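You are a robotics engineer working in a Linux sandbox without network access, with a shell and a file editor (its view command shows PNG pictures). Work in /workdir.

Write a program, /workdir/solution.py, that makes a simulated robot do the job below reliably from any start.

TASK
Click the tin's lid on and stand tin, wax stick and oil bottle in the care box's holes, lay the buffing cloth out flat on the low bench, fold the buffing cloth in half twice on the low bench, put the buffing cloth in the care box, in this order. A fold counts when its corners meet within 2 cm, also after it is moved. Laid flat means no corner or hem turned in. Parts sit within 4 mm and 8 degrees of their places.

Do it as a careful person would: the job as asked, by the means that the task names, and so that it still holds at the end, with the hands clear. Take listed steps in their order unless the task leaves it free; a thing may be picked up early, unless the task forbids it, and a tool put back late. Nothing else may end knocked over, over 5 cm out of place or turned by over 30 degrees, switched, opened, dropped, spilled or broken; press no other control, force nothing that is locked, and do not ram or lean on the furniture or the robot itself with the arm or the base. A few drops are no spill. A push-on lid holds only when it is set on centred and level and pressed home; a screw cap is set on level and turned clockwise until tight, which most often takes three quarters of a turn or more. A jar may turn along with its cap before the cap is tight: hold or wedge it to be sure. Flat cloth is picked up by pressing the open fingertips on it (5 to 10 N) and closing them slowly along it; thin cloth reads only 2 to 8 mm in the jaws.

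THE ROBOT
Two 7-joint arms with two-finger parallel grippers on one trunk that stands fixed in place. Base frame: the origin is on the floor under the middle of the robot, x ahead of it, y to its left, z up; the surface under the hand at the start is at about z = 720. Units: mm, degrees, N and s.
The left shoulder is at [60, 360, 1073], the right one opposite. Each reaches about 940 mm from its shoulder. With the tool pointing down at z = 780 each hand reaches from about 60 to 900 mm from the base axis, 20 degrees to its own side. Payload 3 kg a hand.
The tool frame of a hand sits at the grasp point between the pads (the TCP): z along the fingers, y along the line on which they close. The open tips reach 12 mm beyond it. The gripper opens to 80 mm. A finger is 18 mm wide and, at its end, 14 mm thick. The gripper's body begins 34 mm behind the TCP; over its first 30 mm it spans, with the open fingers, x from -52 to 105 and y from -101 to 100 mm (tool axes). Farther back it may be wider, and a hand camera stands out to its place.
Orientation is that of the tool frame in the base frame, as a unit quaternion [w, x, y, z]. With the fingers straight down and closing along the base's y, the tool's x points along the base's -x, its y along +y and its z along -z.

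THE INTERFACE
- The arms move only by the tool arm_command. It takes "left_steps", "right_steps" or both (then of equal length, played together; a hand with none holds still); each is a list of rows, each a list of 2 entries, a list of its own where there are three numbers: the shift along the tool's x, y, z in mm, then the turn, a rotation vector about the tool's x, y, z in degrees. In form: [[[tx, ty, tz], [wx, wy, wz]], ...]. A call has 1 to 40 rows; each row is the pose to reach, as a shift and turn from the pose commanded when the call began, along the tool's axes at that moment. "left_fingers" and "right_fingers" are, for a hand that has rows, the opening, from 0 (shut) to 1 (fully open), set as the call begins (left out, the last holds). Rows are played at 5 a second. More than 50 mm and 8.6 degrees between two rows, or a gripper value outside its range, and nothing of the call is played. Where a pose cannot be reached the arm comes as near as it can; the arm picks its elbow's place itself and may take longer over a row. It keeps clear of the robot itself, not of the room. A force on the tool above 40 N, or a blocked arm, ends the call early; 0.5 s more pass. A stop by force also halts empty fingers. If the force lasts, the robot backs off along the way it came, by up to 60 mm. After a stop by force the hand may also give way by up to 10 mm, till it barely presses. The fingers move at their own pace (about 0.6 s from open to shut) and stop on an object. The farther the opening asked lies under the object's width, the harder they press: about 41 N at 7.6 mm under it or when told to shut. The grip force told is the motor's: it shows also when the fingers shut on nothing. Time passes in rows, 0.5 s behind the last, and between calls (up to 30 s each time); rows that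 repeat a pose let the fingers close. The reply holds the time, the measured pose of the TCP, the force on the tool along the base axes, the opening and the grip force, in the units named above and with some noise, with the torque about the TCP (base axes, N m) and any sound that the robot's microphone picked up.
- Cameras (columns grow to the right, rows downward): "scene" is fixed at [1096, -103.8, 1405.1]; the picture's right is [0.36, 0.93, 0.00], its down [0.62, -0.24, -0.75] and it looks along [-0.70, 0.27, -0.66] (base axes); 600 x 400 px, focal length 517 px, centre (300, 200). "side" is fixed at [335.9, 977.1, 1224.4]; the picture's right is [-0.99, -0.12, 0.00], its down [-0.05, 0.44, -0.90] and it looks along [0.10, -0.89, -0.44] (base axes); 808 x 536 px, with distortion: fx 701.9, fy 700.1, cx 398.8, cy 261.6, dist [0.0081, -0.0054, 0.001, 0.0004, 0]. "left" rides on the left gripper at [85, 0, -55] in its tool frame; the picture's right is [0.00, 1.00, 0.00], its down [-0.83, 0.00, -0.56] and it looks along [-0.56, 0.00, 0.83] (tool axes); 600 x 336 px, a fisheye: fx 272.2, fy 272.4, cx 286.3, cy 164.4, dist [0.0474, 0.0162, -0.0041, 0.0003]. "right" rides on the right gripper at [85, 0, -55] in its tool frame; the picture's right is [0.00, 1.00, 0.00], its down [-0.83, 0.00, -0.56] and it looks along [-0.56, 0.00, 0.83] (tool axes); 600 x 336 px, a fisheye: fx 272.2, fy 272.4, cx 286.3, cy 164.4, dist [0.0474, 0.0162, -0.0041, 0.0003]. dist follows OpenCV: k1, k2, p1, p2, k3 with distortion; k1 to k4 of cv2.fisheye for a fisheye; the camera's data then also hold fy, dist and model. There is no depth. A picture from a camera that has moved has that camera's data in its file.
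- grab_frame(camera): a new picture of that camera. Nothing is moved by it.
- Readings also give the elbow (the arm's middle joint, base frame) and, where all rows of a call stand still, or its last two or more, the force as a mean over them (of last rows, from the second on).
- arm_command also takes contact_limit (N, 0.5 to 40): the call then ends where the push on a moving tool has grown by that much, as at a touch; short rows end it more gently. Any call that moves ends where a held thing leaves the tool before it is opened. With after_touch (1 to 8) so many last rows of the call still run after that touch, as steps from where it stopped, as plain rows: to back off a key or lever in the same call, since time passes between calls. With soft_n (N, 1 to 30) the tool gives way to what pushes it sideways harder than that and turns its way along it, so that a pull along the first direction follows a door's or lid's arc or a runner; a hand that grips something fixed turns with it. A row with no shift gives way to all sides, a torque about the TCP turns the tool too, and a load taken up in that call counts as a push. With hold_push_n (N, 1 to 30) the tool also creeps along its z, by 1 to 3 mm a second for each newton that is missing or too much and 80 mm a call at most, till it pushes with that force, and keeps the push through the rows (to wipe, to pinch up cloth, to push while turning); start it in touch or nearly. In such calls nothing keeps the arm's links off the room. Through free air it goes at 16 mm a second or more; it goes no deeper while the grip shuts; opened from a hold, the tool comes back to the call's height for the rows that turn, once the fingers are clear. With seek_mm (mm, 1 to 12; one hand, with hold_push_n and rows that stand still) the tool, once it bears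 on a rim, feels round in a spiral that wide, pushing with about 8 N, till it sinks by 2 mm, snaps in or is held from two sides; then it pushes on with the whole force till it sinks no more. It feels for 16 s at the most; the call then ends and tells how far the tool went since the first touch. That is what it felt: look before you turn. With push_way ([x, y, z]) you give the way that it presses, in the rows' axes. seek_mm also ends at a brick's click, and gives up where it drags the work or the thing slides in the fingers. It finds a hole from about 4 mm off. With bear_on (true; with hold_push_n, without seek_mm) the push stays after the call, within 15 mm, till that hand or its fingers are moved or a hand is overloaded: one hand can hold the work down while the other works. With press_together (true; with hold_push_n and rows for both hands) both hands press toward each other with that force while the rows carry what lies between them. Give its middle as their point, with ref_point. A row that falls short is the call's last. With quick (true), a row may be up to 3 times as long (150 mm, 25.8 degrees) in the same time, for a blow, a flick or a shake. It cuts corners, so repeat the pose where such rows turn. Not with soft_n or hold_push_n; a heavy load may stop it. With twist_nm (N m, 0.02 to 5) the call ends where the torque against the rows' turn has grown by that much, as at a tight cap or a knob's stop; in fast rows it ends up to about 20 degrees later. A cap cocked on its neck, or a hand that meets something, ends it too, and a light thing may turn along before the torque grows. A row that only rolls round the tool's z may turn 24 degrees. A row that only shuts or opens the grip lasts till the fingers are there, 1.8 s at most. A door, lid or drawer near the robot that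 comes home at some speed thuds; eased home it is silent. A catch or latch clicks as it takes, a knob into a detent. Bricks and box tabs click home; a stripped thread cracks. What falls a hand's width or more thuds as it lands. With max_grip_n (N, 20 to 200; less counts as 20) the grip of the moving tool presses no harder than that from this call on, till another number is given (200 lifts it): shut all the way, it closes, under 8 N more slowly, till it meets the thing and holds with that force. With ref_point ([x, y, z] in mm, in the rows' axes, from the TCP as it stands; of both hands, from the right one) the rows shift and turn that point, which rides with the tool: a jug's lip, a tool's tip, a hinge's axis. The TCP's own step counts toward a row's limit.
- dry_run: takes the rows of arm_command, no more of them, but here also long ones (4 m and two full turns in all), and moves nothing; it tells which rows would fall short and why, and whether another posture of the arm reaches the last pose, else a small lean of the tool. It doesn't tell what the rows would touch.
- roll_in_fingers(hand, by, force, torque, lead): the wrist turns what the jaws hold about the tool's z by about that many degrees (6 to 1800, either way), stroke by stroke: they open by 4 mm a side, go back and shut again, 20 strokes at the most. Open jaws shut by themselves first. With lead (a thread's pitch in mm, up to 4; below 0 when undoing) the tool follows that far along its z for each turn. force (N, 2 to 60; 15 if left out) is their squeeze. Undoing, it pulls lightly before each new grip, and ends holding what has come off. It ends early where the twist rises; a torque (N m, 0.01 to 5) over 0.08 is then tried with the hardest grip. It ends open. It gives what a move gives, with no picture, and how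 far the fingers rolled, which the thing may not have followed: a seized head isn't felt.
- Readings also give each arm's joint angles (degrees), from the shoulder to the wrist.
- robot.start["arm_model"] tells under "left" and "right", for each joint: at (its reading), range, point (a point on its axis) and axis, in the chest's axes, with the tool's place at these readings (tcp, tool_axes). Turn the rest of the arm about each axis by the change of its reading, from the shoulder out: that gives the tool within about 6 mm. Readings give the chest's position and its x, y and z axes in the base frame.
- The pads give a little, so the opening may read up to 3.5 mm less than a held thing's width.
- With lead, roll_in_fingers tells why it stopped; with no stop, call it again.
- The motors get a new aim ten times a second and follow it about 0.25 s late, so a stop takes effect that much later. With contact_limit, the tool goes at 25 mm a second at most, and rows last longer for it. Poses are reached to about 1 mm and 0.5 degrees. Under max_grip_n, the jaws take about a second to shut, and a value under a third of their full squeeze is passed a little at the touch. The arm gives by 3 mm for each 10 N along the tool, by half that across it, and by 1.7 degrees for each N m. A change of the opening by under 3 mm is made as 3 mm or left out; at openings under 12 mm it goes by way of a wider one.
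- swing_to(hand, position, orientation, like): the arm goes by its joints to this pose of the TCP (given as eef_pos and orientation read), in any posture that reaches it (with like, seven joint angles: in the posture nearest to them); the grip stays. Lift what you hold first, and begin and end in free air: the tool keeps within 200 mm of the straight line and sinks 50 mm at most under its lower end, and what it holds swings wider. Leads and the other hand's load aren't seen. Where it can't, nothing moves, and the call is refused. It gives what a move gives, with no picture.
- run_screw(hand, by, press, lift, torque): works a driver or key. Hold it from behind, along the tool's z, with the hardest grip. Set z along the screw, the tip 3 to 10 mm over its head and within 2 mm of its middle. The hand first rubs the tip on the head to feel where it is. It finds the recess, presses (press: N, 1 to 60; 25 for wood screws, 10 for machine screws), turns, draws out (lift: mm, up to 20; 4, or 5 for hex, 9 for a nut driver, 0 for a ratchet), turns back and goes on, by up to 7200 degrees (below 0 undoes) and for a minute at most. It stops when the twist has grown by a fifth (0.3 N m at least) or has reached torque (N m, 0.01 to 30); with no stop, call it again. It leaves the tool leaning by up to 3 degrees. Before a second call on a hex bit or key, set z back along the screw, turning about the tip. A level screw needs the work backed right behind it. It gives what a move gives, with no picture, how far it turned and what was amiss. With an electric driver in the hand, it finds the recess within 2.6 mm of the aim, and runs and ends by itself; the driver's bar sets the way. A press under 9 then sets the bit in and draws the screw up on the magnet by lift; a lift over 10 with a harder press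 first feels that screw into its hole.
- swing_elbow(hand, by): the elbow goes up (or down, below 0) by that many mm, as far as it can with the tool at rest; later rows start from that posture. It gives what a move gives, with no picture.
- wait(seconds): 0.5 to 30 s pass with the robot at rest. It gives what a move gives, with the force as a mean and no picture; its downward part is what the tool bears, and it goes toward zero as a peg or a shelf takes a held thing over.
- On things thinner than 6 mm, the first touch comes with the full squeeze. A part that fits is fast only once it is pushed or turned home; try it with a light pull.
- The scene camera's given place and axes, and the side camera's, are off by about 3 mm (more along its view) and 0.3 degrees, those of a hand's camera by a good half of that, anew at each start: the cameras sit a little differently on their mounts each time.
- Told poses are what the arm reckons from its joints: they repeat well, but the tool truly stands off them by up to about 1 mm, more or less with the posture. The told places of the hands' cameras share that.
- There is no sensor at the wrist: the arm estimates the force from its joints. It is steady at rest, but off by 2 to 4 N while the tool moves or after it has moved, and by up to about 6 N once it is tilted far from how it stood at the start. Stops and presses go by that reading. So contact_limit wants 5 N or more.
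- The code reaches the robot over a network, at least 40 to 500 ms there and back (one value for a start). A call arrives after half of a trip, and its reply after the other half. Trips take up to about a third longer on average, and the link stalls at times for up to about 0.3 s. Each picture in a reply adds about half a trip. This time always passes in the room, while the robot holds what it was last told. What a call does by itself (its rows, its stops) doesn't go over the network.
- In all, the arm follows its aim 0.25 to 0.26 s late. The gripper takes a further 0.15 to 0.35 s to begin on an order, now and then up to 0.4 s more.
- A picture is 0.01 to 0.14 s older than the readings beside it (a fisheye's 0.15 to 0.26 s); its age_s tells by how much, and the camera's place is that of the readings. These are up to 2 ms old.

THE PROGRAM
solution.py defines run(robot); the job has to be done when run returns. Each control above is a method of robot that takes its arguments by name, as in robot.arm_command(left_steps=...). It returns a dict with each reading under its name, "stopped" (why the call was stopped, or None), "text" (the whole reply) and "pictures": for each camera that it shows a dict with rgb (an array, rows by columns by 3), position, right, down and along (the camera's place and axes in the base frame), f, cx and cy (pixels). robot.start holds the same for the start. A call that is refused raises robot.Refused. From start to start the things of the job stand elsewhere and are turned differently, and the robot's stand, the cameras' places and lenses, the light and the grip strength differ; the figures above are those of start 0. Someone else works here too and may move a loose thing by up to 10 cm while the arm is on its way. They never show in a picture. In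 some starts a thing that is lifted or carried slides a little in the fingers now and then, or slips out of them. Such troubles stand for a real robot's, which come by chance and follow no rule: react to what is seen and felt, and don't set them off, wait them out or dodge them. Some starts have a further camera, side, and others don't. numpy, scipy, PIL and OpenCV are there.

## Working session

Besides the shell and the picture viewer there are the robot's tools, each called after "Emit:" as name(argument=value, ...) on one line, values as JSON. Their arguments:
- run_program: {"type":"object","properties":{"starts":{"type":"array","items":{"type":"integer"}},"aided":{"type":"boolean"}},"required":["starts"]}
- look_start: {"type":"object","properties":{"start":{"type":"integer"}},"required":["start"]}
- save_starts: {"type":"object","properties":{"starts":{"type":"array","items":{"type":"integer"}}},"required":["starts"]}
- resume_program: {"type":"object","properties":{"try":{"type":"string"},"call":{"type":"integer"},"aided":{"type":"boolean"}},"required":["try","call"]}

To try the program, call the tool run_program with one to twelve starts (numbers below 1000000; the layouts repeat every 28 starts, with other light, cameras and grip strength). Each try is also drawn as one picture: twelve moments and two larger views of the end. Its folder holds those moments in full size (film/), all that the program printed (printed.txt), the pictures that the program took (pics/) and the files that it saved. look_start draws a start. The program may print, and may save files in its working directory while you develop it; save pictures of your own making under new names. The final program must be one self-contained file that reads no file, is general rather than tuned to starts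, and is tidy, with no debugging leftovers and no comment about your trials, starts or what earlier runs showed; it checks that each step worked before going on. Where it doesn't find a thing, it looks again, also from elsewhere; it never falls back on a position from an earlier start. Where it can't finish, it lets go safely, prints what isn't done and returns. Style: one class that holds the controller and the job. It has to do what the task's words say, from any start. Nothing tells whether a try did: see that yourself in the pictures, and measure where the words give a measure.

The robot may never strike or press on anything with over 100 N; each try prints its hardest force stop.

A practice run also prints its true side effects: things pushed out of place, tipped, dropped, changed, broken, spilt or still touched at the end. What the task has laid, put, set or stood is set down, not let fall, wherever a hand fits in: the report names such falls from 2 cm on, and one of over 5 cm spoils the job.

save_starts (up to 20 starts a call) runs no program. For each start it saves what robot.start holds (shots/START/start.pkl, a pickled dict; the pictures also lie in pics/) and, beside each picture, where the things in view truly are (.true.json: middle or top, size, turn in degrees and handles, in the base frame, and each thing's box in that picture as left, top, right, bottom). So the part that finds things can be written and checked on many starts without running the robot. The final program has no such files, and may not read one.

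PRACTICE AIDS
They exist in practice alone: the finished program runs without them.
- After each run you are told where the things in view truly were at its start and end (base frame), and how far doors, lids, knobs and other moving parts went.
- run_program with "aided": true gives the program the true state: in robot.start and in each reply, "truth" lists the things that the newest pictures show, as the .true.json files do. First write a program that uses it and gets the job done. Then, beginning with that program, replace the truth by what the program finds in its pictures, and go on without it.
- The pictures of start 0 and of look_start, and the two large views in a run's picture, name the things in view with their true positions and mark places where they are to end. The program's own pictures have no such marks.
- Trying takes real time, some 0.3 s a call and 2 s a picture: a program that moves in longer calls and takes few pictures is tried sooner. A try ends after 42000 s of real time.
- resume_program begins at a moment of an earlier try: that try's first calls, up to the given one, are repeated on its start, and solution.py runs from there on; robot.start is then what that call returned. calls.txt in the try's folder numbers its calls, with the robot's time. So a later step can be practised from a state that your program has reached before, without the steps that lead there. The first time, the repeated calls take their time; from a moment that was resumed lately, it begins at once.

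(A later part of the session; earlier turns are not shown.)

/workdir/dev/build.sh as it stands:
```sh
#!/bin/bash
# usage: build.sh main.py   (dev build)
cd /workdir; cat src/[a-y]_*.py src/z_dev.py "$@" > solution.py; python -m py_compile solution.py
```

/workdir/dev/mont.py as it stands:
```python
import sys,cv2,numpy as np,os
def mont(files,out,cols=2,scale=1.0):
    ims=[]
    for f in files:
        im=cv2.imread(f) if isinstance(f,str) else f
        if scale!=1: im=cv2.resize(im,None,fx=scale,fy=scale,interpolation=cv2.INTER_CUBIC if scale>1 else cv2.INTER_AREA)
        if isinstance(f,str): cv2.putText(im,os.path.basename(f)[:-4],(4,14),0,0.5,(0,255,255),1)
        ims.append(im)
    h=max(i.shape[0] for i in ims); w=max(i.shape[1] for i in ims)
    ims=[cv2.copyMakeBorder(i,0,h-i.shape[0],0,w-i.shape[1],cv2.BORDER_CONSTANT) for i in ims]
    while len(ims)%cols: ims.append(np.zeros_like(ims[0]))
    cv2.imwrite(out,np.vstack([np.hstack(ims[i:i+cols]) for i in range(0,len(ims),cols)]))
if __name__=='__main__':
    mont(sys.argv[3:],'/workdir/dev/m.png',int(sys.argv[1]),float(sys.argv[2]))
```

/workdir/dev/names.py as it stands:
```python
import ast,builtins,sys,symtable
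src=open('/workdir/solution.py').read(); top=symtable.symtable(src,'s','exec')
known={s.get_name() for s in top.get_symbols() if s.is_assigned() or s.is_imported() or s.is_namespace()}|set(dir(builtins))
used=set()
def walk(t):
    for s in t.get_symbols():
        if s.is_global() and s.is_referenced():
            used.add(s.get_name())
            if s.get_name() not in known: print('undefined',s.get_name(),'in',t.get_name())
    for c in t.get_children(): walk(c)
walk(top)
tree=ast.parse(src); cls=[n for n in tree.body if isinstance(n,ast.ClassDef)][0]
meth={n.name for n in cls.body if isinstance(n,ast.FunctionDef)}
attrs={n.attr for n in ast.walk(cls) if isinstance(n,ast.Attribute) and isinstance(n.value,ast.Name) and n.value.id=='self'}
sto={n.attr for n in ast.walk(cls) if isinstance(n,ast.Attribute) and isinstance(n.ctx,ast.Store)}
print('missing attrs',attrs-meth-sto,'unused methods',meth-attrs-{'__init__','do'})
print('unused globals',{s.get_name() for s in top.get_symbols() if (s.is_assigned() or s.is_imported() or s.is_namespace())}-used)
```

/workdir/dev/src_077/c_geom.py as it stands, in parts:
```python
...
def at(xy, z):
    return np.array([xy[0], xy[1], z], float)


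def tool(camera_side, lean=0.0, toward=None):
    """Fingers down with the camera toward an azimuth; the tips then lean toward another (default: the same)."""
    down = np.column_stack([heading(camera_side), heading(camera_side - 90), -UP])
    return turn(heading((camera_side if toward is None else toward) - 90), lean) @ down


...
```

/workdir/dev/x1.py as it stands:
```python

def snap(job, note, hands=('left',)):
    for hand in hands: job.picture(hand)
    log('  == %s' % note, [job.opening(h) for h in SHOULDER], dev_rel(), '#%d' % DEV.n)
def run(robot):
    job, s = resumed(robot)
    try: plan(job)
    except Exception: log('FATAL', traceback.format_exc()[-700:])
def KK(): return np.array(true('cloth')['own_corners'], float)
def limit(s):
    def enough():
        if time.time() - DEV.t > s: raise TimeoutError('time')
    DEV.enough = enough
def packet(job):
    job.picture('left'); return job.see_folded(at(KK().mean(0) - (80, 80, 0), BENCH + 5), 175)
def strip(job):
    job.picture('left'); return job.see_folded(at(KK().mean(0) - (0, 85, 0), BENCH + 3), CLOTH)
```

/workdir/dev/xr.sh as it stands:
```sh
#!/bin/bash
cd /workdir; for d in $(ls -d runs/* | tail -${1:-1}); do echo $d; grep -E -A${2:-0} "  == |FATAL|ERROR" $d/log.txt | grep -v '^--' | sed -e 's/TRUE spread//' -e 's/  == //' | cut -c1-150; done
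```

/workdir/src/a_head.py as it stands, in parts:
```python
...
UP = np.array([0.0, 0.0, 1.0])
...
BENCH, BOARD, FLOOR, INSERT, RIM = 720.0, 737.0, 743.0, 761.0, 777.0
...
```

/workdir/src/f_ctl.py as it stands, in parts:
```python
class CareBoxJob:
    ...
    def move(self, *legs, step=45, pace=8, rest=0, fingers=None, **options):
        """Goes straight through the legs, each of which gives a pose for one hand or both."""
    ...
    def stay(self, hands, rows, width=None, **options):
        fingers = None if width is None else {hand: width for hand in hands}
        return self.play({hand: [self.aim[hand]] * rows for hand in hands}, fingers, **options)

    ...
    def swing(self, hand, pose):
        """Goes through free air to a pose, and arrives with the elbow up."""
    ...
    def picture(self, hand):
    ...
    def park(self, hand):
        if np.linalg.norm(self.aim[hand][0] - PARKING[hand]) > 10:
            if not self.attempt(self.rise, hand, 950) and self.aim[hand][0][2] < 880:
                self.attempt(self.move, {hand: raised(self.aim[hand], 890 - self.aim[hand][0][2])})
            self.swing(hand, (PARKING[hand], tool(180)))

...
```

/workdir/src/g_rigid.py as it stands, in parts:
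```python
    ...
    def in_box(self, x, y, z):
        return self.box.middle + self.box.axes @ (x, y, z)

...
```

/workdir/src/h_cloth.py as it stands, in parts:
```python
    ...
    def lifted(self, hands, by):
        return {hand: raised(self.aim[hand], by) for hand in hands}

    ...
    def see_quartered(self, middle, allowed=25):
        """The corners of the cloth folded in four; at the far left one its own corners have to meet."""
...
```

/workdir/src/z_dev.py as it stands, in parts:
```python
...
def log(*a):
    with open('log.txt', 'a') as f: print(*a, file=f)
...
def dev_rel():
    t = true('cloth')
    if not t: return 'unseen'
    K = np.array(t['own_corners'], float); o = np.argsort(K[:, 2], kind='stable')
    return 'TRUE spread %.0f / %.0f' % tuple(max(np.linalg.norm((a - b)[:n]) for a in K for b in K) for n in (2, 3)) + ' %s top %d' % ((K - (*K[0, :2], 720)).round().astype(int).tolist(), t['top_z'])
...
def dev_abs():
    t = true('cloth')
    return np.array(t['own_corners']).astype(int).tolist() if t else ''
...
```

```bash
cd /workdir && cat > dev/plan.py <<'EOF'
def jog(job, x, y, by, push=5):
    way = job.box.axes[:, 0]
    axes = tool(270)
    p = job.in_box(x, y, FLOOR + 20)
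    job.swing('right', (at(p, 900), axes))
    job.move({'right': (at(p, FLOOR + 50), axes)}, {'right': (p + 2 * UP, axes)}, step=22, fingers={'right': 0})
    job.stay(['right'], 5, hold_push_n=push)
    snap(job, 'pressed', ['right'])
    for k in range(2):
        job.move({'right': (job.aim['right'][0] + by / 2 * way, axes)}, step=5, rest=1, hold_push_n=push)
        snap(job, 'dragged', ['right']); log('  ==', dev_abs())
    job.move(job.lifted(['right'], 15), step=15)
    job.move(job.lifted(['right'], 100))
    snap(job, 'lifted', ['right']); log('  ==', dev_abs())
def plan(job):
    job.park('left')
    jog(job, 45, 25, 26)
    job.park('right')
    job.see_quartered(job.in_box(0, -39, FLOOR + 6), 40)
EOF
dev/build.sh dev/known.py dev/x1.py dev/plan.py && python dev/names.py
```

```text
missing attrs set() unused methods set()
unused globals {'run', 'packet', 'strip', 'limit'}
```

Emit:
resume_program(try="080_start234", call=253, aided=true)

```text
start 234: the program ran to its end; ended at 441 s after 19 calls; force stops 0; side effects: none; picture: runs/088_start234/film.png
truly, at the start (base frame, mm): polish tin middle [349.0, 40.0, 754.0], turned -90.0 degrees; wax stick middle [495.0, 38.0, 768.0], turned -82.0 degrees; oil bottle middle [550.0, 38.0, 783.0], turned -90.0 degrees; polish lid middle [438.0, 38.0, 743.0], turned -90.0 degrees; buffing cloth middle [452.0, 263.0, 739.0], its own corners [[443.0, 410.0, 727.0], [459.0, 253.0, 721.0], [439.0, 156.0, 721.0], [382.0, 284.0, 721.0]], 25% lying open; low bench top [583.0, 240.0, 720.0], turned -90.0 degrees; care box top [450.0, -219.0, 743.0], turned -90.0 degrees; care box middle [450.0, -180.0, 757.0], turned -90.0 degrees; care kit board middle [450.0, -130.0, 735.0], turned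 -90.0 degrees
truly, at the end (base frame, mm): polish tin middle [385.0, -66.0, 760.0], turned -108.0 degrees; wax stick middle [461.0, -65.0, 774.0], turned -90.0 degrees; oil bottle middle [521.0, -65.0, 789.0], turned -90.0 degrees; polish lid middle [385.0, -66.0, 775.0], turned -109.0 degrees; buffing cloth middle [476.0, -204.0, 747.0], its own corners [[559.0, -124.0, 755.0], [556.0, -125.0, 759.0], [561.0, -123.0, 744.0], [559.0, -130.0, 767.0]], 25% lying open; low bench top [583.0, 240.0, 720.0], turned -90.0 degrees; care box top [450.0, -219.0, 743.0], turned -90.0 degrees; care box middle [450.0, -180.0, 757.0], turned -90.0 degrees; care kit board middle [450.0, -130.0, 735.0], turned -90.0 degrees
truly, parts that move: first castor wheel turns from 0 (shut) to 360 (open) degrees: -0 at the start, -0 to -0 on the way, -0 at the end
```

```bash
cd /workdir && cut -c1-220 runs/088_start234/log.txt; ls runs/088_start234/pics
```

```text
  #1 l t=417.6 rt=537 n=3  at [ 558. -135.  950.] err [ 0.  -0.1 -0.2] 0.2 F [ 0.  1. -2.] op 80.0 J [38, 46, 17, 68, -24, 84, -33]  
  #2 l t=420.2 rt=542 n=1 swing at [ 500.  360. 1100.] err [-0.1  0.2  0.2] 0.1 F [-0.  1.  1.] op 80.0 J [0, -20, 0, 136, 0, 64, 0]  
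  #3 r t=422.7 rt=547 n=1 swing at [ 495. -156.  900.] err [ 0.3  0.  -0.1] 0.3 F [ 2. -0.  1.] op 24.0 J [23, 5, 2, 141, 0, 34, -65]  
  #4 r t=424.7 rt=551 n=7  at [ 496. -156.  765.] err [ 0.7 -0.3  0. ] 0.2 F [1. 1. 0.] op 0.0 J [25, 26, 0, 139, -1, 15, -64]  
  #5 r t=426.2 rt=561 n=5 hold_p at [ 495. -156.  760.] err [ 0.2  0.2 -5.5] 0.3 F [-1. -0.  4.] op 0.0 J [25, 27, 0, 139, -1, 14, -64]  
  #6 picture right snap 
     cloth [[544, -122, 750], [532, -123, 760], [560, -123, 744], [559, -126, 753]] top 761.0 open 0.27
  == pressed [80.0, 0.0] TRUE spread 28 / 32 [[0, 0, 30], [-12, -1, 40], [16, -1, 24], [15, -4, 33]] top 761 #6
  #7 r t=427.8 rt=578 n=4 hold_p at [ 507. -155.  760.] err [-0.9  0.7  0.1] 0.2 F [-1. -1.  3.] op 0.0 J [24, 28, 0, 136, -1, 16, -64]  
  #8 picture right snap 
     cloth [[556, -123, 750], [544, -124, 760], [561, -123, 744], [560, -129, 762]] top 762.0 open 0.26
  == dragged [80.0, 0.0] TRUE spread 17 / 23 [[0, 0, 30], [-12, -1, 40], [5, 0, 24], [4, -6, 42]] top 762 #8
  == [[556, -123, 750], [544, -124, 760], [561, -123, 744], [560, -129, 762]]
  #9 r t=429.3 rt=597 n=4 hold_p at [ 520. -155.  759.] err [ 0.2 -0.3 -0.2] 0.5 F [-2. -0.  6.] op 0.0 J [23, 29, 1, 134, -1, 17, -66]  
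  #10 picture right snap 
     cloth [[560, -123, 755], [554, -125, 764], [562, -123, 744], [559, -130, 767]] top 767.0 open 0.25
  == dragged [80.0, 0.0] TRUE spread 8 / 24 [[0, 0, 35], [-6, -2, 44], [2, 0, 24], [-1, -7, 47]] top 767 #10
  == [[560, -123, 755], [554, -125, 764], [562, -123, 744], [559, -130, 767]]
  #11 r t=430.2 rt=610 n=1  at [ 520. -156.  773.] err [-0.2 -0.3 -1.4] 0.3 F [-1. -1.  0.] op 0.0 J [23, 27, 1, 135, -1, 19, -66]  
  #12 r t=431.4 rt=612 n=3  at [ 521. -156.  873.] err [ 0.7 -0.8 -1.3] 0.3 F [ 1. -1.  1.] op 0.0 J [22, 12, 2, 137, -1, 32, -66]  
  #13 picture right snap 
     cloth [[559, -124, 755], [556, -125, 759], [561, -123, 744], [559, -130, 767]] top 767.0 open 0.25
  == lifted [80.0, 0.0] TRUE spread 7 / 24 [[0, 0, 35], [-3, -1, 39], [2, 1, 24], [0, -6, 47]] top 767 #13
  == [[559, -124, 755], [556, -125, 759], [561, -123, 744], [559, -130, 767]]
  #14 r t=432.8 rt=615 n=3  at [ 522. -156.  949.] err [ 1.7 -1.1 -1.1] 0.3 F [ 0. -1. -0.] op 0.0 J [21, 3, 3, 135, 0, 42, -67]  
  #15 r t=435.1 rt=619 n=1 swing at [ 399. -600. 1100.] err [-1.1 -0.3  0.5] 0.3 F [ 1. -1. -0.] op 0.0 J [-34, -24, -2, 139, 0, 65, -35]  
  #16 l t=438.9 rt=625 n=16  at [ 450. -207.  982.] err [-0.4 -0.3 -0.5] 0.4 F [ 0.  1. -0.] op 80.0 J [39, 40, 27, 74, -23, 82, -22]  
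  #17 picture left overlook 
     cloth [[559, -124, 755], [556, -125, 759], [561, -123, 744], [559, -130, 767]] top 767.0 open 0.25
  == folded 175.0 [179. 166. 176. 175.] stray 6 TRUE spread 7 / 24 [[0, 0, 35], [-3, -1, 39], [2, 1, 24], [0, -6, 47]] top 767
  #18 l t=440.9 rt=631 n=6  at [ 561. -136.  862.] err [-0.3 -0.6 -0.6] 0.3 F [-0.  1.  0.] op 80.0 J [35, 53, 20, 69, -29, 77, -30]  
  #19 picture left overlook 
     cloth [[559, -124, 755], [556, -125, 759], [561, -123, 744], [559, -130, 767]] top 767.0 open 0.25
  == spread 5.9
295_left.json
295_left.png
302_right.json
302_right.png
304_right.json
304_right.png
306_right.json
306_right.png
309_right.json
309_right.png
313_left.json
313_left.png
315_left.json
315_left.png
```

```bash
cd /workdir && cat dev/show.py | head -30; python dev/show.py raw 2 1.3 runs/088_start234/p006_*.pkl runs/088_start234/p013_*.pkl runs/088_start234/p017_*.pkl runs/088_start234/p019_*.pkl
```

```text
import sys,pickle,glob,os; sys.path.insert(0,'/workdir/dev')
import numpy as np,cv2
from base1 import ortho,project
from mont import mont
def th(d,name):
    for t in d['truth'] or []:
        if t['name']==name and 'centre' in t: return t
def top(f,res=1.6,z=722,half=290):
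    d=pickle.load(open(f,'rb')); t=th(d,'buffing cloth'); c=np.array(t['centre'])
    x0,y0=c[0]-half,c[1]-half
    o=ortho(d['pic'],x0,x0+2*half,y0,y0+2*half,z,res)[:,:,::-1].copy()
    for k in t['own_corners']: cv2.circle(o,(int((k[1]-y0)/res),int((k[0]-x0)/res)),3,(0,0,255),-1)
    cv2.putText(o,f.split('/')[-2][4:]+' '+os.path.basename(f)[1:-4]+' %.2f'%t['lies_open'],(3,14),0,0.5,(0,255,255),1)
    return o
def raw(f):
    d=pickle.load(open(f,'rb')); t=th(d,'buffing cloth'); o=d['pic']['rgb'][:,:,::-1].copy()
    if t:
      for k in project(d['pic'],np.array(t['own_corners'])): cv2.circle(o,tuple(int(v) for v in np.clip(k,-999,999)),2,(0,0,255),-1)
    cv2.putText(o,f.split('/')[-2][4:]+' '+os.path.basename(f)[1:-4],(3,14),0,0.5,(0,255,255),1)
    return o
if __name__=='__main__':
    mode,cols,sc=sys.argv[1],int(sys.argv[2]),float(sys.argv[3])
    mont([top(f,sc) if mode=='top' else raw(f) for f in sys.argv[4:]],'/workdir/dev/m.png',cols,1 if mode=='top' else sc)
```

View /workdir/dev/m.png

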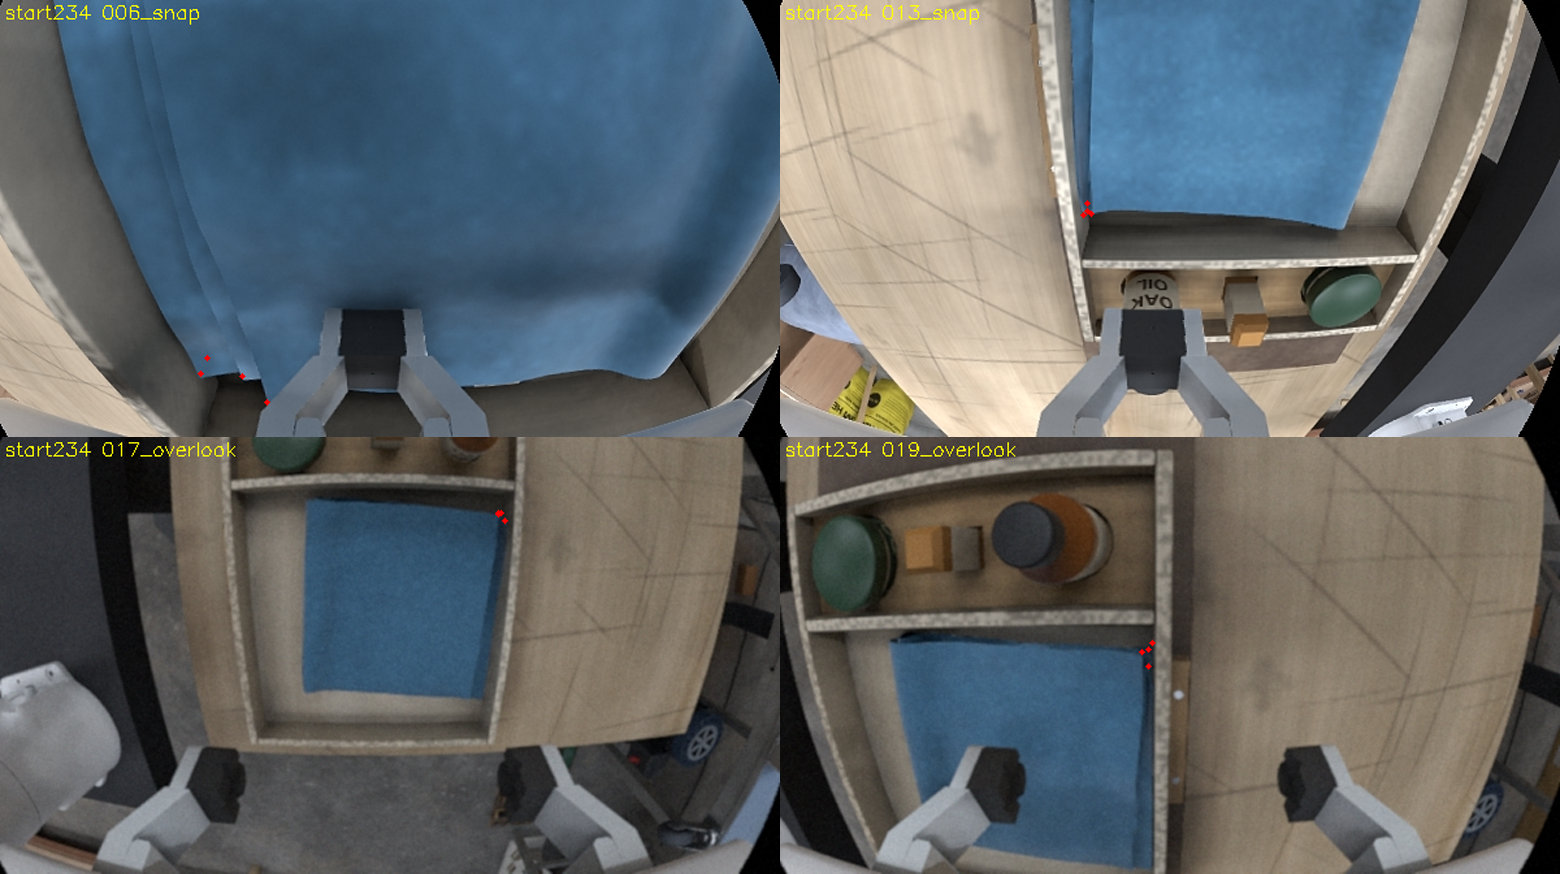

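```bash
cd /workdir; for r in 066 067 068 069 071 076 078 082; do d=$(ls -d runs/${r}_* | head -1); echo $d; grep -E "  == |FATAL|ERROR" $d/log.txt | sed -e 's/TRUE spread//' -e 's/  == //' | cut -c1-200 | tail -9; done; grep -B6 -A8 "== pressed" runs/082_start234/log.txt | cut -c1-170
```

```text
runs/066_start213
folded 175 [175. 174. 168. 174.] stray 5  13 / 14 [[0, 0, 5], [-9, -7, 7], [-9, -10, 1], [-3, 0, 3]] top 739
spine [[539.0, 117.0, 728.0], [532.0, 292.0, 728.0], [706.0, 296.0, 728.0], [713.0, 128.0, 728.0]] 141.13994404475525 [[708, 298, 725], [699, 291, 727], [699, 288, 721], [705, 298, 723]]
above [40.0, 40.0]  13 / 14 [[0, 0, 5], [-9, -7, 7], [-9, -10, 1], [-3, 0, 3]] top 739 #9
shut [11.2, 6.8]  29 / 29 [[0, 0, 2], [-11, -7, 5], [13, -22, 1], [17, -13, 4]] top 752 #15
lifted [11.2, 6.8]  14 / 22 [[0, 0, 65], [1, -7, 80], [-8, -11, 60], [-4, -5, 60]] top 945 #18
hanging [11.2, 6.8]  13 / 22 [[0, 0, 70], [0, -6, 85], [-7, -11, 65], [-3, -5, 65]] top 950 #21
comb [11.2, 6.8]  16 / 24 [[0, 0, 13], [-3, -2, 26], [-8, -14, 6], [-2, -7, 6]] top 853 #23
down [11.2, 6.8]  15 / 16 [[0, 0, 29], [-11, -3, 30], [1, -11, 24], [4, -6, 27]] top 766 #25
in box  16 / 16 [[0, 0, 30], [-11, -2, 30], [0, -10, 24], [4, -6, 27]] top 765 [[91, 50, 750], [80, 48, 750], [91, 40, 744], [95, 44, 747]]
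runs/067_start213
folded 175 [175. 174. 168. 174.] stray 5  13 / 14 [[0, 0, 5], [-9, -7, 7], [-9, -10, 1], [-3, 0, 3]] top 739
spine [[539.0, 117.0, 728.0], [532.0, 292.0, 728.0], [706.0, 296.0, 728.0], [713.0, 128.0, 728.0]] 141.13994404475525 [[708, 298, 725], [699, 291, 727], [699, 288, 721], [705, 298, 723]]
above [40.0, 40.0]  13 / 14 [[0, 0, 5], [-9, -7, 7], [-9, -10, 1], [-3, 0, 3]] top 739 #9
shut [11.2, 6.5]  14 / 14 [[0, 0, 6], [-13, -4, 6], [-6, -11, 1], [-1, -1, 4]] top 753 #15
lifted [10.8, 6.5]  14 / 27 [[0, 0, 61], [0, -2, 80], [-12, -8, 57], [-7, 0, 60]] top 945 #18
hanging [11.2, 6.5]  13 / 27 [[0, 0, 67], [-2, 0, 86], [-10, -8, 62], [-6, 1, 66]] top 951 #21
comb [11.2, 6.5]  13 / 24 [[0, 0, 7], [-6, 3, 24], [-10, -9, 4], [-5, 0, 5]] top 854 #23
down [11.2, 6.5]  17 / 17 [[0, 0, 29], [-16, 2, 29], [-2, -7, 24], [-1, 0, 28]] top 767 #25
in box  17 / 17 [[0, 0, 29], [-15, 1, 29], [-1, -8, 24], [0, -1, 28]] top 764 [[95, 47, 749], [80, 48, 749], [94, 39, 744], [95, 46, 748]]
runs/068_start213
folded 175 [174. 175. 167. 174.] stray 5  13 / 14 [[0, 0, 5], [-9, -7, 7], [-9, -10, 1], [-3, 0, 3]] top 739
spine [[539.0, 117.0, 728.0], [531.0, 291.0, 728.0], [706.0, 295.0, 728.0], [713.0, 128.0, 728.0]] 140.18381095842403 [[708, 298, 725], [699, 291, 727], [699, 288, 721], [705, 298, 723]]
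above [32.8, 33.1]  13 / 14 [[0, 0, 5], [-9, -7, 7], [-9, -10, 1], [-3, 0, 3]] top 739 #9
shut [2.5, 7.6]  27 / 27 [[0, 0, 8], [-25, 10, 6], [-8, -7, 1], [-2, 1, 4]] top 751 #15
lifted [2.5, 7.6]  24 / 40 [[0, 0, 31], [-12, 21, 63], [-13, 11, 33], [-5, 8, 28]] top 941 #18
hanging [2.5, 7.6]  25 / 40 [[0, 0, 39], [-8, 24, 70], [-13, 11, 40], [-4, 8, 35]] top 950 #21
comb [2.5, 7.6]  38 / 41 [[0, 0, 1], [-27, 27, 15], [-31, 7, 1], [-15, 2, 1]] top 851 #23
down [2.5, 7.6]  35 / 40 [[0, 0, 48], [-23, 22, 26], [0, 1, 28], [0, -5, 45]] top 768 #25
in box  35 / 40 [[0, 0, 48], [-22, 22, 25], [0, 1, 28], [0, -5, 44]] top 768 [[110, 16, 768], [88, 38, 745], [110, 17, 748], [110, 11, 764]]
runs/069_start213
folded 175 [175. 174. 168. 174.] stray 5  13 / 14 [[0, 0, 5], [-9, -7, 7], [-9, -10, 1], [-3, 0, 3]] top 739
spine [[539.0, 117.0, 728.0], [532.0, 292.0, 728.0], [706.0, 296.0, 728.0], [713.0, 128.0, 728.0]] 141.13994404475525 [[708, 298, 725], [699, 291, 727], [699, 288, 721], [705, 298, 723]]
above [50.0, 50.0]  13 / 14 [[0, 0, 5], [-9, -7, 7], [-9, -10, 1], [-3, 0, 3]] top 739 #9
shut [11.2, 7.6]  16 / 16 [[0, 0, 7], [-15, -4, 7], [-9, -7, 1], [-4, 3, 5]] top 755 #15
lifted [11.2, 7.2]  15 / 25 [[0, 0, 62], [-1, -6, 79], [-15, 0, 59], [-10, 6, 59]] top 947 #18
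hanging [11.2, 7.2]  14 / 24 [[0, 0, 66], [-2, -4, 83], [-14, 1, 63], [-9, 7, 63]] top 954 #21
FATAL 8, in tr4
runs/071_start213
folded 175 [177. 175. 170. 176.] stray 5  13 / 14 [[0, 0, 5], [-9, -7, 7], [-9, -10, 1], [-3, 0, 3]] top 739
spine 48 [9.7]  12 / 13 [[0, 0, 6], [-10, -7, 7], [-6, -10, 1], [-2, 0, 4]] top 762
folded 175.0 [173. 165. 174. 171.] stray 6  14 / 14 [[0, 0, 6], [-12, -8, 7], [-7, -10, 1], [-2, 0, 4]] top 742
spread 0.7
spine 48 [16.2, 5.8]  17 / 17 [[0, 0, 6], [-16, -5, 7], [-6, -9, 1], [-1, 0, 5]] top 755
hanging [14.0, 5.8]  16 / 26 [[0, 0, 164], [-2, 0, 182], [-16, -2, 160], [-9, 12, 164]] top 1032
down  16 / 16 [[0, 0, 29], [-14, 2, 31], [-3, 9, 24], [-5, 15, 28]] top 777
folded 175.0 [164. 166. 178. 172.] stray 11  17 / 17 [[0, 0, 30], [-17, 3, 30], [-5, 9, 24], [-6, 13, 28]] top 770
spread 1.8
runs/076_start234
drawn [365. 207. 950.] [563. 293. 723.] [[368, 294, 951], [367, 287, 949], [564, 294, 721], [561, 297, 728]]
over  13 / 19 [[0, 0, 17], [0, -6, 14], [11, 1, 1], [9, 4, 1]] top 740
folded 175.0 [178. 178. 175. 172.] stray 4  10 / 13 [[0, 0, 11], [-4, -5, 12], [-4, 2, 1], [-6, 5, 5]] top 738
spread 9.6
spine 48 [7.7, 11.5]  17 / 20 [[0, 0, 10], [-16, 1, 12], [1, -1, 1], [-1, 2, 6]] top 757
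hanging [8.0, 11.5]  19 / 48 [[0, 0, 147], [1, 2, 163], [-16, -6, 119], [-6, -2, 125]] top 1032
down  23 / 24 [[0, 0, 30], [-12, 1, 35], [9, -5, 24], [11, -3, 31]] top 781
folded 175.0 [176. 183. 178. 176.] stray 9  24 / 25 [[0, 0, 30], [-12, 1, 35], [10, -5, 24], [12, -3, 31]] top 760
spread 15.0
runs/078_start234
spread 18.5
pressed  18 / 18 [[0, 0, 7], [-10, -5, 14], [-10, 8, 1], [-14, 11, 7]] top 750
spine 48 [3.8, 4.2]  25 / 28 [[0, 0, 8], [-15, 1, 13], [10, 5, 1], [6, 8, 8]] top 761
pressed  29 / 31 [[0, 0, 7], [-15, 1, 12], [13, 8, 1], [9, 11, 8]] top 747
spine 52 [3.8, 3.8]  54 / 55 [[0, 0, 7], [-32, 14, 12], [21, 6, 1], [18, 8, 8]] top 759
pressed  57 / 58 [[0, 0, 7], [-31, 15, 12], [25, 5, 1], [21, 8, 8]] top 746
spine 48 [7.7, 3.5]  64 / 65 [[0, 0, 7], [-34, 18, 12], [30, 14, 1], [27, 16, 8]] top 759
hanging [3.8, 3.5]  38 / 93 [[0, 0, 145], [-1, 30, 180], [-22, 31, 89], [-10, 35, 107]] top 1033
FATAL t_in_box(c); o = job.see_cloth(); c = quad(o)[0]; job.hang_up(o, c[2] + 110 * unit(c[3] - c[2])); snap(job, "hung", ("right",))
runs/082_start234
drawn [365. 203. 929.] [578. 289. 723.] [[366, 294, 932], [365, 288, 929], [578, 288, 721], [576, 292, 728]]
drawn [365. 203. 941.] [569. 288. 723.] [[366, 294, 945], [365, 288, 942], [569, 288, 721], [567, 291, 728]]
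over  8 / 17 [[0, 0, 17], [0, -7, 15], [6, -3, 1], [4, 0, 1]] top 745
folded 175.0 [181. 179. 171. 179.] stray 4  10 / 12 [[0, 0, 10], [-4, -6, 10], [-8, -2, 1], [-10, 1, 3]] top 740
spread 5.3
pressed  10 / 12 [[0, 0, 10], [-4, -6, 10], [-8, -2, 1], [-10, 1, 3]] top 738 [[582, 294, 730], [578, 288, 730], [574, 292, 721], [572, 295, 723]]
spine 48 [9.9, 3.8]  17 / 17 [[0, 0, 10], [-17, 0, 11], [-8, -2, 1], [-10, 1, 5]] top 750 [[612, 292, 730], [595, 292, 731], [604, 290, 721], [602, 293, 725]]
hanging [9.9, 3.8]  95 / 104 [[0, 0, 83], [-30, 76, 147], [-30, 90, 123], [-19, 9, 85]] top 1031
FATAL ry: plan(job)
  #42 l t=381.3 rt=217 n=6 hold_p at [423. 256. 735.] err [ 0.4  0.6 -7.2] 0.4 F [0. 2. 8.] op 48.0 J [18, 26, -9, 154, -39, -5, -36]  
  #42 r t=381.3 rt=217 n=6 hold_p at [439. 116. 736.] err [ 1.7  1.9 -6. ] 0.2 F [ 1. -4. 10.] op 48.3 J [61, 42, -7, 115, 36, 15, -74]  
  #43 l t=382.7 rt=230 n=4 hold_p at [423. 256. 735.] err [0. 0. 0.] 0.1 F [-0.  2. 10.] op 48.0 J [18, 26, -9, 154, -39, -5, -36]  
  #43 r t=382.7 rt=230 n=4 hold_p at [439. 116. 736.] err [0. 0. 0.] 0.0 F [ 1. -4.  9.] op 48.3 J [61, 42, -7, 115, 36, 15, -74]  
  #44 picture left lift_packet 
     cloth [[582, 294, 730], [578, 288, 730], [574, 292, 721], [572, 295, 723]] top 738.0 open 0.26
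  == pressed TRUE spread 10 / 12 [[0, 0, 10], [-4, -6, 10], [-8, -2, 1], [-10, 1, 3]] top 738 [[582, 294, 730], [578, 288, 730], [574, 292, 721], [572, 295, 723]]
  #45 l t=385.3 rt=258 n=4 hold_p at [455. 258. 736.] err [-0.1 -1.1  1. ] 0.1 F [-2.  0.  8.] op 10.6 J [10, 27, -2, 149, -38, 0, -39]  
  #45 r t=385.3 rt=258 n=4 hold_p at [470. 120. 735.] err [-0.6  0.9 -0.8] 0.5 F [-2.  1.  7.] op 3.8 J [59, 45, -8, 110, 34, 17, -74]  
  #46 l t=386.5 rt=268 n=3  at [455. 259. 742.] err [-0.2  0.9 -2.9] 0.3 F [-0. -0.  1.] op 9.9 J [8, 26, 0, 150, -38, 1, -40]  
  #46 r t=386.5 rt=268 n=3  at [470. 120. 740.] err [-0.6 -0.3 -3.5] 0.2 F [1. 0. 1.] op 3.8 J [59, 44, -8, 111, 34, 18, -73]  
  #47 picture left lift_packet 
     cloth [[612, 292, 730], [595, 292, 731], [604, 290, 721], [602, 293, 725]] top 750.0 open 0.24
  #48 picture right lift_packet 
     cloth [[612, 292, 730], [595, 292, 731], [604, 290, 721], [602, 293, 725]] top 750.0 open 0.24
```

```bash
cd /workdir && cat > dev/plan.py <<'EOF'
def jog(job, x, y, steps, push=5):
    way = job.box.axes[:, 0]
    axes = tool(270)
    p = job.in_box(x, y, FLOOR + 20)
    job.move({'right': (at(p, FLOOR + 50), axes)}, {'right': (p + 2 * UP, axes)}, step=22, fingers={'right': 0})
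    job.stay(['right'], 5, hold_push_n=push)
    for by in steps:
        job.move({'right': (job.aim['right'][0] + by * way, axes)}, step=5, rest=1, hold_push_n=push)
        job.picture('right'); log('  == dragged', by, dev_rel(), dev_abs())
    job.move(job.lifted(['right'], 15), step=15)
    job.move(job.lifted(['right'], 60))
    job.picture('right'); log('  == lifted', dev_rel(), dev_abs())
def plan(job):
    job.park('left')
    job.swing('right', (job.in_box(0, -30, 900), tool(270)))
    jog(job, 20, -30, [-20])
    top = KK()[1][0] - job.box.middle[0]
    jog(job, top - 26, 20, [(109 - top) / 2, (109 - top) / 4, (109 - top) / 4])
    jog(job, 40, -30, [-10])
EOF
dev/build.sh dev/known.py dev/x1.py dev/plan.py
```

```text
(no output)
```

Emit:
resume_program(try="080_start234", call=253, aided=true)

```text
start 234: the program ran to its end; ended at 447 s after 28 calls; force stops 0; side effects: none; picture: runs/089_start234/film.png
truly, at the start (base frame, mm): polish tin middle [349.0, 40.0, 754.0], turned -90.0 degrees; wax stick middle [495.0, 38.0, 768.0], turned -82.0 degrees; oil bottle middle [550.0, 38.0, 783.0], turned -90.0 degrees; polish lid middle [438.0, 38.0, 743.0], turned -90.0 degrees; buffing cloth middle [452.0, 263.0, 739.0], its own corners [[443.0, 410.0, 727.0], [459.0, 253.0, 721.0], [439.0, 156.0, 721.0], [382.0, 284.0, 721.0]], 25% lying open; low bench top [583.0, 240.0, 720.0], turned -90.0 degrees; care box top [450.0, -219.0, 743.0], turned -90.0 degrees; care box middle [450.0, -180.0, 757.0], turned -90.0 degrees; care kit board middle [450.0, -130.0, 735.0], turned -90.0 degrees
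truly, at the end (base frame, mm): polish tin middle [385.0, -66.0, 760.0], turned -108.0 degrees; wax stick middle [461.0, -65.0, 774.0], turned -90.0 degrees; oil bottle middle [521.0, -65.0, 789.0], turned -90.0 degrees; polish lid middle [385.0, -66.0, 775.0], turned -109.0 degrees; buffing cloth middle [471.0, -205.0, 747.0], its own corners [[560.0, -129.0, 759.0], [561.0, -138.0, 770.0], [560.0, -129.0, 744.0], [561.0, -134.0, 759.0]], 25% lying open; low bench top [583.0, 240.0, 720.0], turned -90.0 degrees; care box top [450.0, -219.0, 743.0], turned -90.0 degrees; care box middle [450.0, -180.0, 757.0], turned -90.0 degrees; care kit board middle [450.0, -130.0, 735.0], turned -90.0 degrees
```

```bash
cd /workdir; dev/xr.sh; python dev/show.py raw 3 0.9 runs/089_start234/p*_jog.pkl
```

```text
runs/089_start234
dragged -20  27 / 30 [[0, 0, 29], [-11, -1, 38], [16, -2, 24], [16, -4, 33]] top 761 [[527, -122, 749], [516, -123, 758], [543, -124, 744], [543, -126
lifted  28 / 31 [[0, 0, 29], [-12, -1, 38], [16, -2, 24], [16, -5, 33]] top 761 [[527, -122, 749], [515, -123, 758], [543, -124, 744], [543, -127, 753
dragged 22.0  10 / 16 [[0, 0, 30], [5, -9, 38], [5, -2, 24], [5, -5, 33]] top 765 [[556, -126, 750], [561, -135, 758], [561, -128, 744], [561, -131, 7
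dragged 11.0  10 / 29 [[0, 0, 39], [2, -10, 51], [3, 0, 24], [2, -5, 40]] top 771 [[559, -128, 759], [561, -138, 771], [562, -128, 744], [561, -133, 7
dragged 11.0  13 / 40 [[0, 0, 45], [-4, -12, 62], [2, 0, 24], [1, -6, 44]] top 782 [[560, -128, 765], [556, -140, 782], [562, -128, 744], [561, -134, 
lifted  10 / 36 [[0, 0, 45], [2, -10, 59], [1, 0, 24], [1, -6, 43]] top 779 [[560, -128, 765], [562, -138, 779], [561, -128, 744], [561, -134, 763]]
dragged -10  9 / 28 [[0, 0, 39], [1, -9, 50], [1, 0, 24], [1, -5, 39]] top 770 [[560, -129, 759], [561, -138, 770], [561, -129, 744], [561, -134, 759]
lifted  9 / 28 [[0, 0, 39], [1, -9, 50], [0, 0, 24], [1, -5, 39]] top 770 [[560, -129, 759], [561, -138, 770], [560, -129, 744], [561, -134, 759]]
```

```bash
cd /workdir && cut -c1-150 runs/089_start234/log.txt | sed -n 12,32p
```

```text
  #10 picture right jog 
     cloth [[527, -122, 749], [515, -123, 758], [543, -124, 744], [543, -127, 753]] top 761.0 open 0.27
  == lifted TRUE spread 28 / 31 [[0, 0, 29], [-12, -1, 38], [16, -2, 24], [16, -5, 33]] top 761 [[527, -122, 749], [515, -123, 758], [543, -124, 744],
  #11 r t=431.9 rt=51 n=6  at [ 489. -160.  765.] err [-0.3  0.9  0.4] 0.2 F [2. 0. 2.] op 0.0 J [22, 25, 2, 140, -4, 14, -62]  
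  #12 r t=433.5 rt=56 n=5 hold_p at [ 489. -161.  761.] err [ 0.   0.4 -3.8] 0.2 F [ 1. -0.  1.] op 0.0 J [22, 26, 2, 140, -4, 14, -62]  
  #13 r t=435.3 rt=67 n=6 hold_p at [ 511. -161.  759.] err [ 0.  -0.2 -1.8] 0.3 F [-1. -1.  4.] op 0.0 J [21, 28, 2, 136, -4, 16, -63]  
  #14 picture right jog 
     cloth [[556, -126, 750], [561, -135, 758], [561, -128, 744], [561, -131, 753]] top 765.0 open 0.25
  == dragged 22.0 TRUE spread 10 / 16 [[0, 0, 30], [5, -9, 38], [5, -2, 24], [5, -5, 33]] top 765 [[556, -126, 750], [561, -135, 758], [561, -128, 744
  #15 r t=436.8 rt=83 n=4 hold_p at [ 522. -161.  759.] err [-0.5  0.2 -0.1] 0.3 F [-3. -0.  7.] op 0.0 J [20, 29, 3, 134, -4, 17, -64]  
  #16 picture right jog 
     cloth [[559, -128, 759], [561, -138, 771], [562, -128, 744], [561, -133, 760]] top 771.0 open 0.24
  == dragged 11.0 TRUE spread 10 / 29 [[0, 0, 39], [2, -10, 51], [3, 0, 24], [2, -5, 40]] top 771 [[559, -128, 759], [561, -138, 771], [562, -128, 744
  #17 r t=438.3 rt=101 n=4 hold_p at [ 532. -160.  760.] err [-0.8  0.3  0.3] 0.4 F [-3. -1.  6.] op 0.0 J [21, 30, 2, 132, -4, 18, -64]  
  #18 picture right jog 
     cloth [[560, -128, 765], [556, -140, 782], [562, -128, 744], [561, -134, 764]] top 782.0 open 0.23
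  == dragged 11.0 TRUE spread 13 / 40 [[0, 0, 45], [-4, -12, 62], [2, 0, 24], [1, -6, 44]] top 782 [[560, -128, 765], [556, -140, 782], [562, -128, 74
  #19 r t=439.2 rt=107 n=1  at [ 533. -160.  773.] err [ 1.1 -0.1 -2. ] 0.1 F [ 0. -1.  0.] op 0.0 J [20, 28, 2, 133, -4, 19, -64]  
  #20 r t=440.2 rt=109 n=2  at [ 533. -161.  833.] err [ 0.2 -0.4  0.5] 0.0 F [ 2. -1. -0.] op 0.0 J [19, 19, 3, 135, -4, 26, -64]  
  #21 picture right jog 
     cloth [[560, -128, 765], [562, -138, 779], [561, -128, 744], [561, -134, 763]] top 779.0 open 0.24
```

View /workdir/dev/m.png

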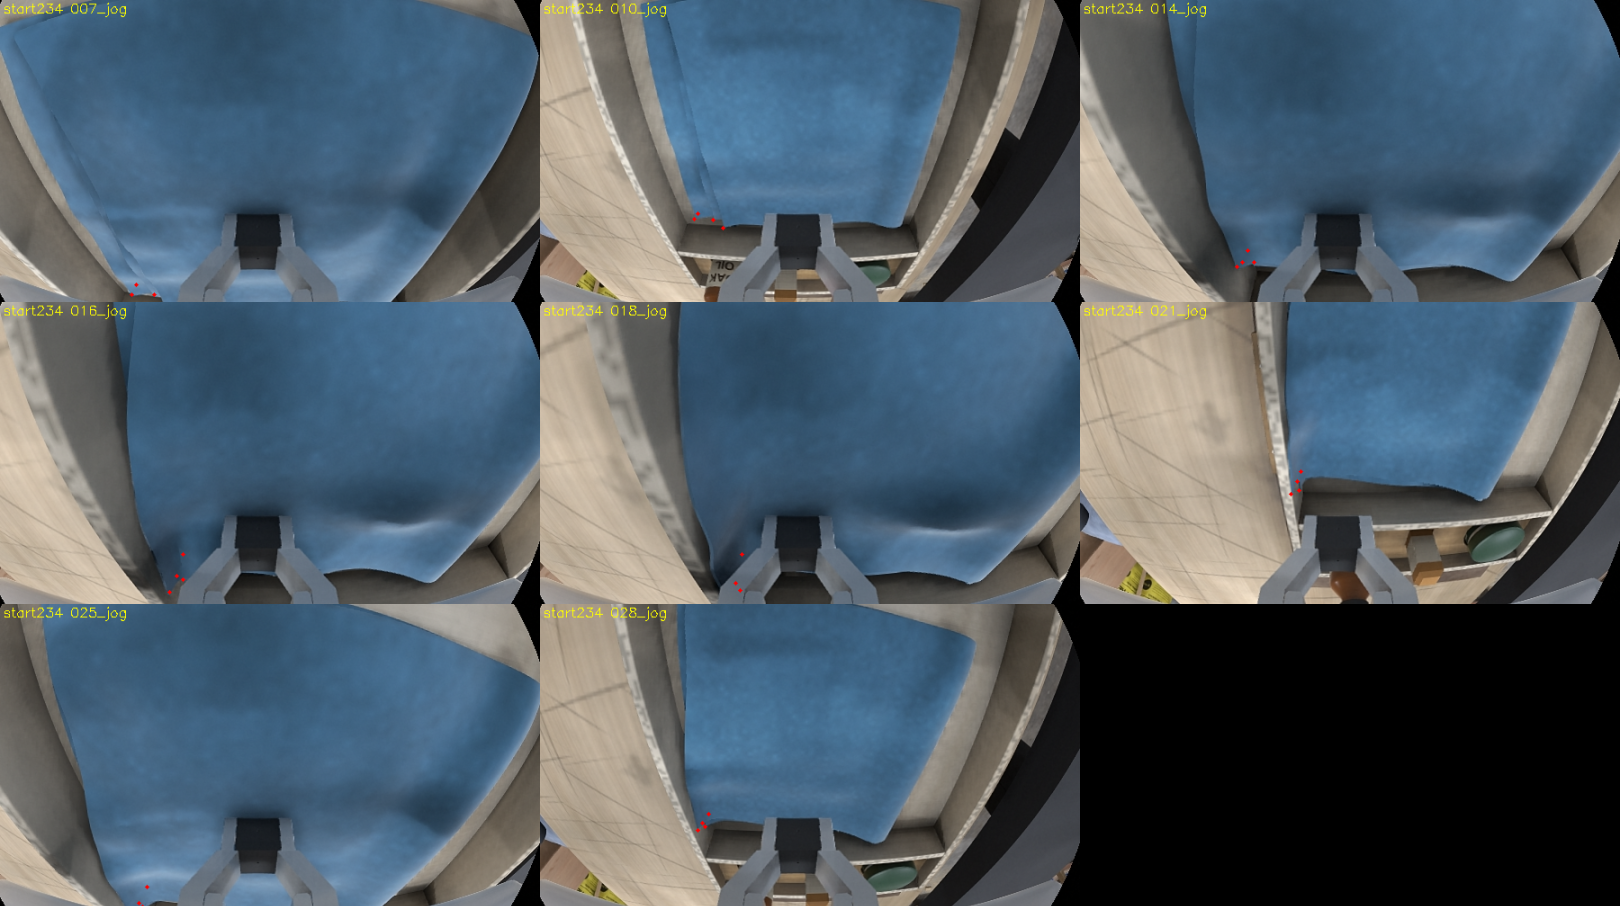

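```bash
cd /workdir; cat dev/t_stack.py dev/stack.py; timeout 300 python dev/t_stack.py 2>&1 | tail -50
```

```text
import sys; sys.path.insert(0,'/workdir/dev')
import stack; from stack import *
for f,p,K in closeups(sys.argv[1:]):
    m=np.median(K,0); base=743 if K[:,2].min()>740 else 720
    out=[]
    for e in (0.03,0.045,0.06):
        stack.EDGE=e
        out.append(corner_spread(p,at(m,base+6),45))
    stack.EDGE=0.045; corner_spread(p,at(m,base+6),45)
    top=DEV.corners[0]; d=(top-K)[:,:2]; k=np.argmin(np.linalg.norm(d,axis=1))
    print(f[5:8],f.split('/')[1][9:],f.split('/')[2][1:4],'box' if base>720 else '   ','true %.0f/%.0f'%tuple(max(np.linalg.norm((a-b)[:n]) for a in K for b in K) for n in (2,3)),'est',np.round(out).astype(int),'top err',d[k].round(),'z',int(K[k,2]-base),'cam',(p['position']-m).round()[:2])
"""close-ups of the corner stack: python dev/stack.py dirs -> list / montage"""
import sys,pickle,glob,re; sys.path.insert(0,'/workdir/dev')
import numpy as np,cv2
exec(open('/workdir/dev/cur.py').read())
from mont import mont
def load(f):
    d=pickle.load(open(f,'rb')); r=d['last']
    t=[t for t in d['truth'] or [] if t['name']=='buffing cloth' and 'own_corners' in t]
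    if not t: return None
    hand='left' if np.linalg.norm(np.array(r['left_eef_pos'])-d['pic']['position'])<110 else 'right'
    w,x,y,z=r[hand+'_orientation']
    pose=(np.array(r[hand+'_eef_pos']),Rotation.from_quat([x,y,z,w]).as_matrix())
    return prepare(d['pic'],d['white'],pose,r[hand+'_opening']),np.array(t[0]['own_corners'],float),t[0]
def closeups(dirs):
    for dd in dirs:
        for f in sorted(glob.glob(dd+'/p*_overlook.pkl')):
            L=load(f)
            if not L: continue
            p,K,t=L
            m=np.median(K,0)
            if t['lies_open']<0.32 and t['top_z']<775 and np.sort(np.linalg.norm(K-m,axis=1))[2]<40 and np.linalg.norm(p['position']-m)<235: yield f,p,K
if __name__=='__main__':
    ims=[]
    for f,p,K in closeups(sys.argv[1:]):
        m=np.median(K,0); z=K[:,2].max()-2; s=0.4
        pl=grid(m[:2]-(90,90),m[:2]+(30,30),z,s)
        g=np.log(sample(p['rgb'].astype(np.float32),project(p,pl))[...,1:].sum(2)+5)
        c=sample(evidence(p,'cloth'),project(p,pl))>0
        g=cv2.GaussianBlur(g,(0,0),1.5)
        o=np.clip(128+(g-np.median(g[c]))*600,0,255).astype(np.uint8); o=cv2.cvtColor(o,cv2.COLOR_GRAY2BGR)
        o[~c]=(60,120,160)
        for k in K: cv2.circle(o,(int((k[1]-m[1]+90)/s),int((k[0]-m[0]+90)/s)),3,(0,0,255) if k[2]==K[:,2].max() else (0,255,0),-1)
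        cv2.putText(o,f.split('/')[1][:3]+' '+f.split('/')[1][9:]+' '+f.split('/')[2][1:4],(3,14),0,0.5,(0,255,255),1)
        ims.append(o)
    print(len(ims)); mont(ims,'/workdir/dev/m.png',6,1)
```

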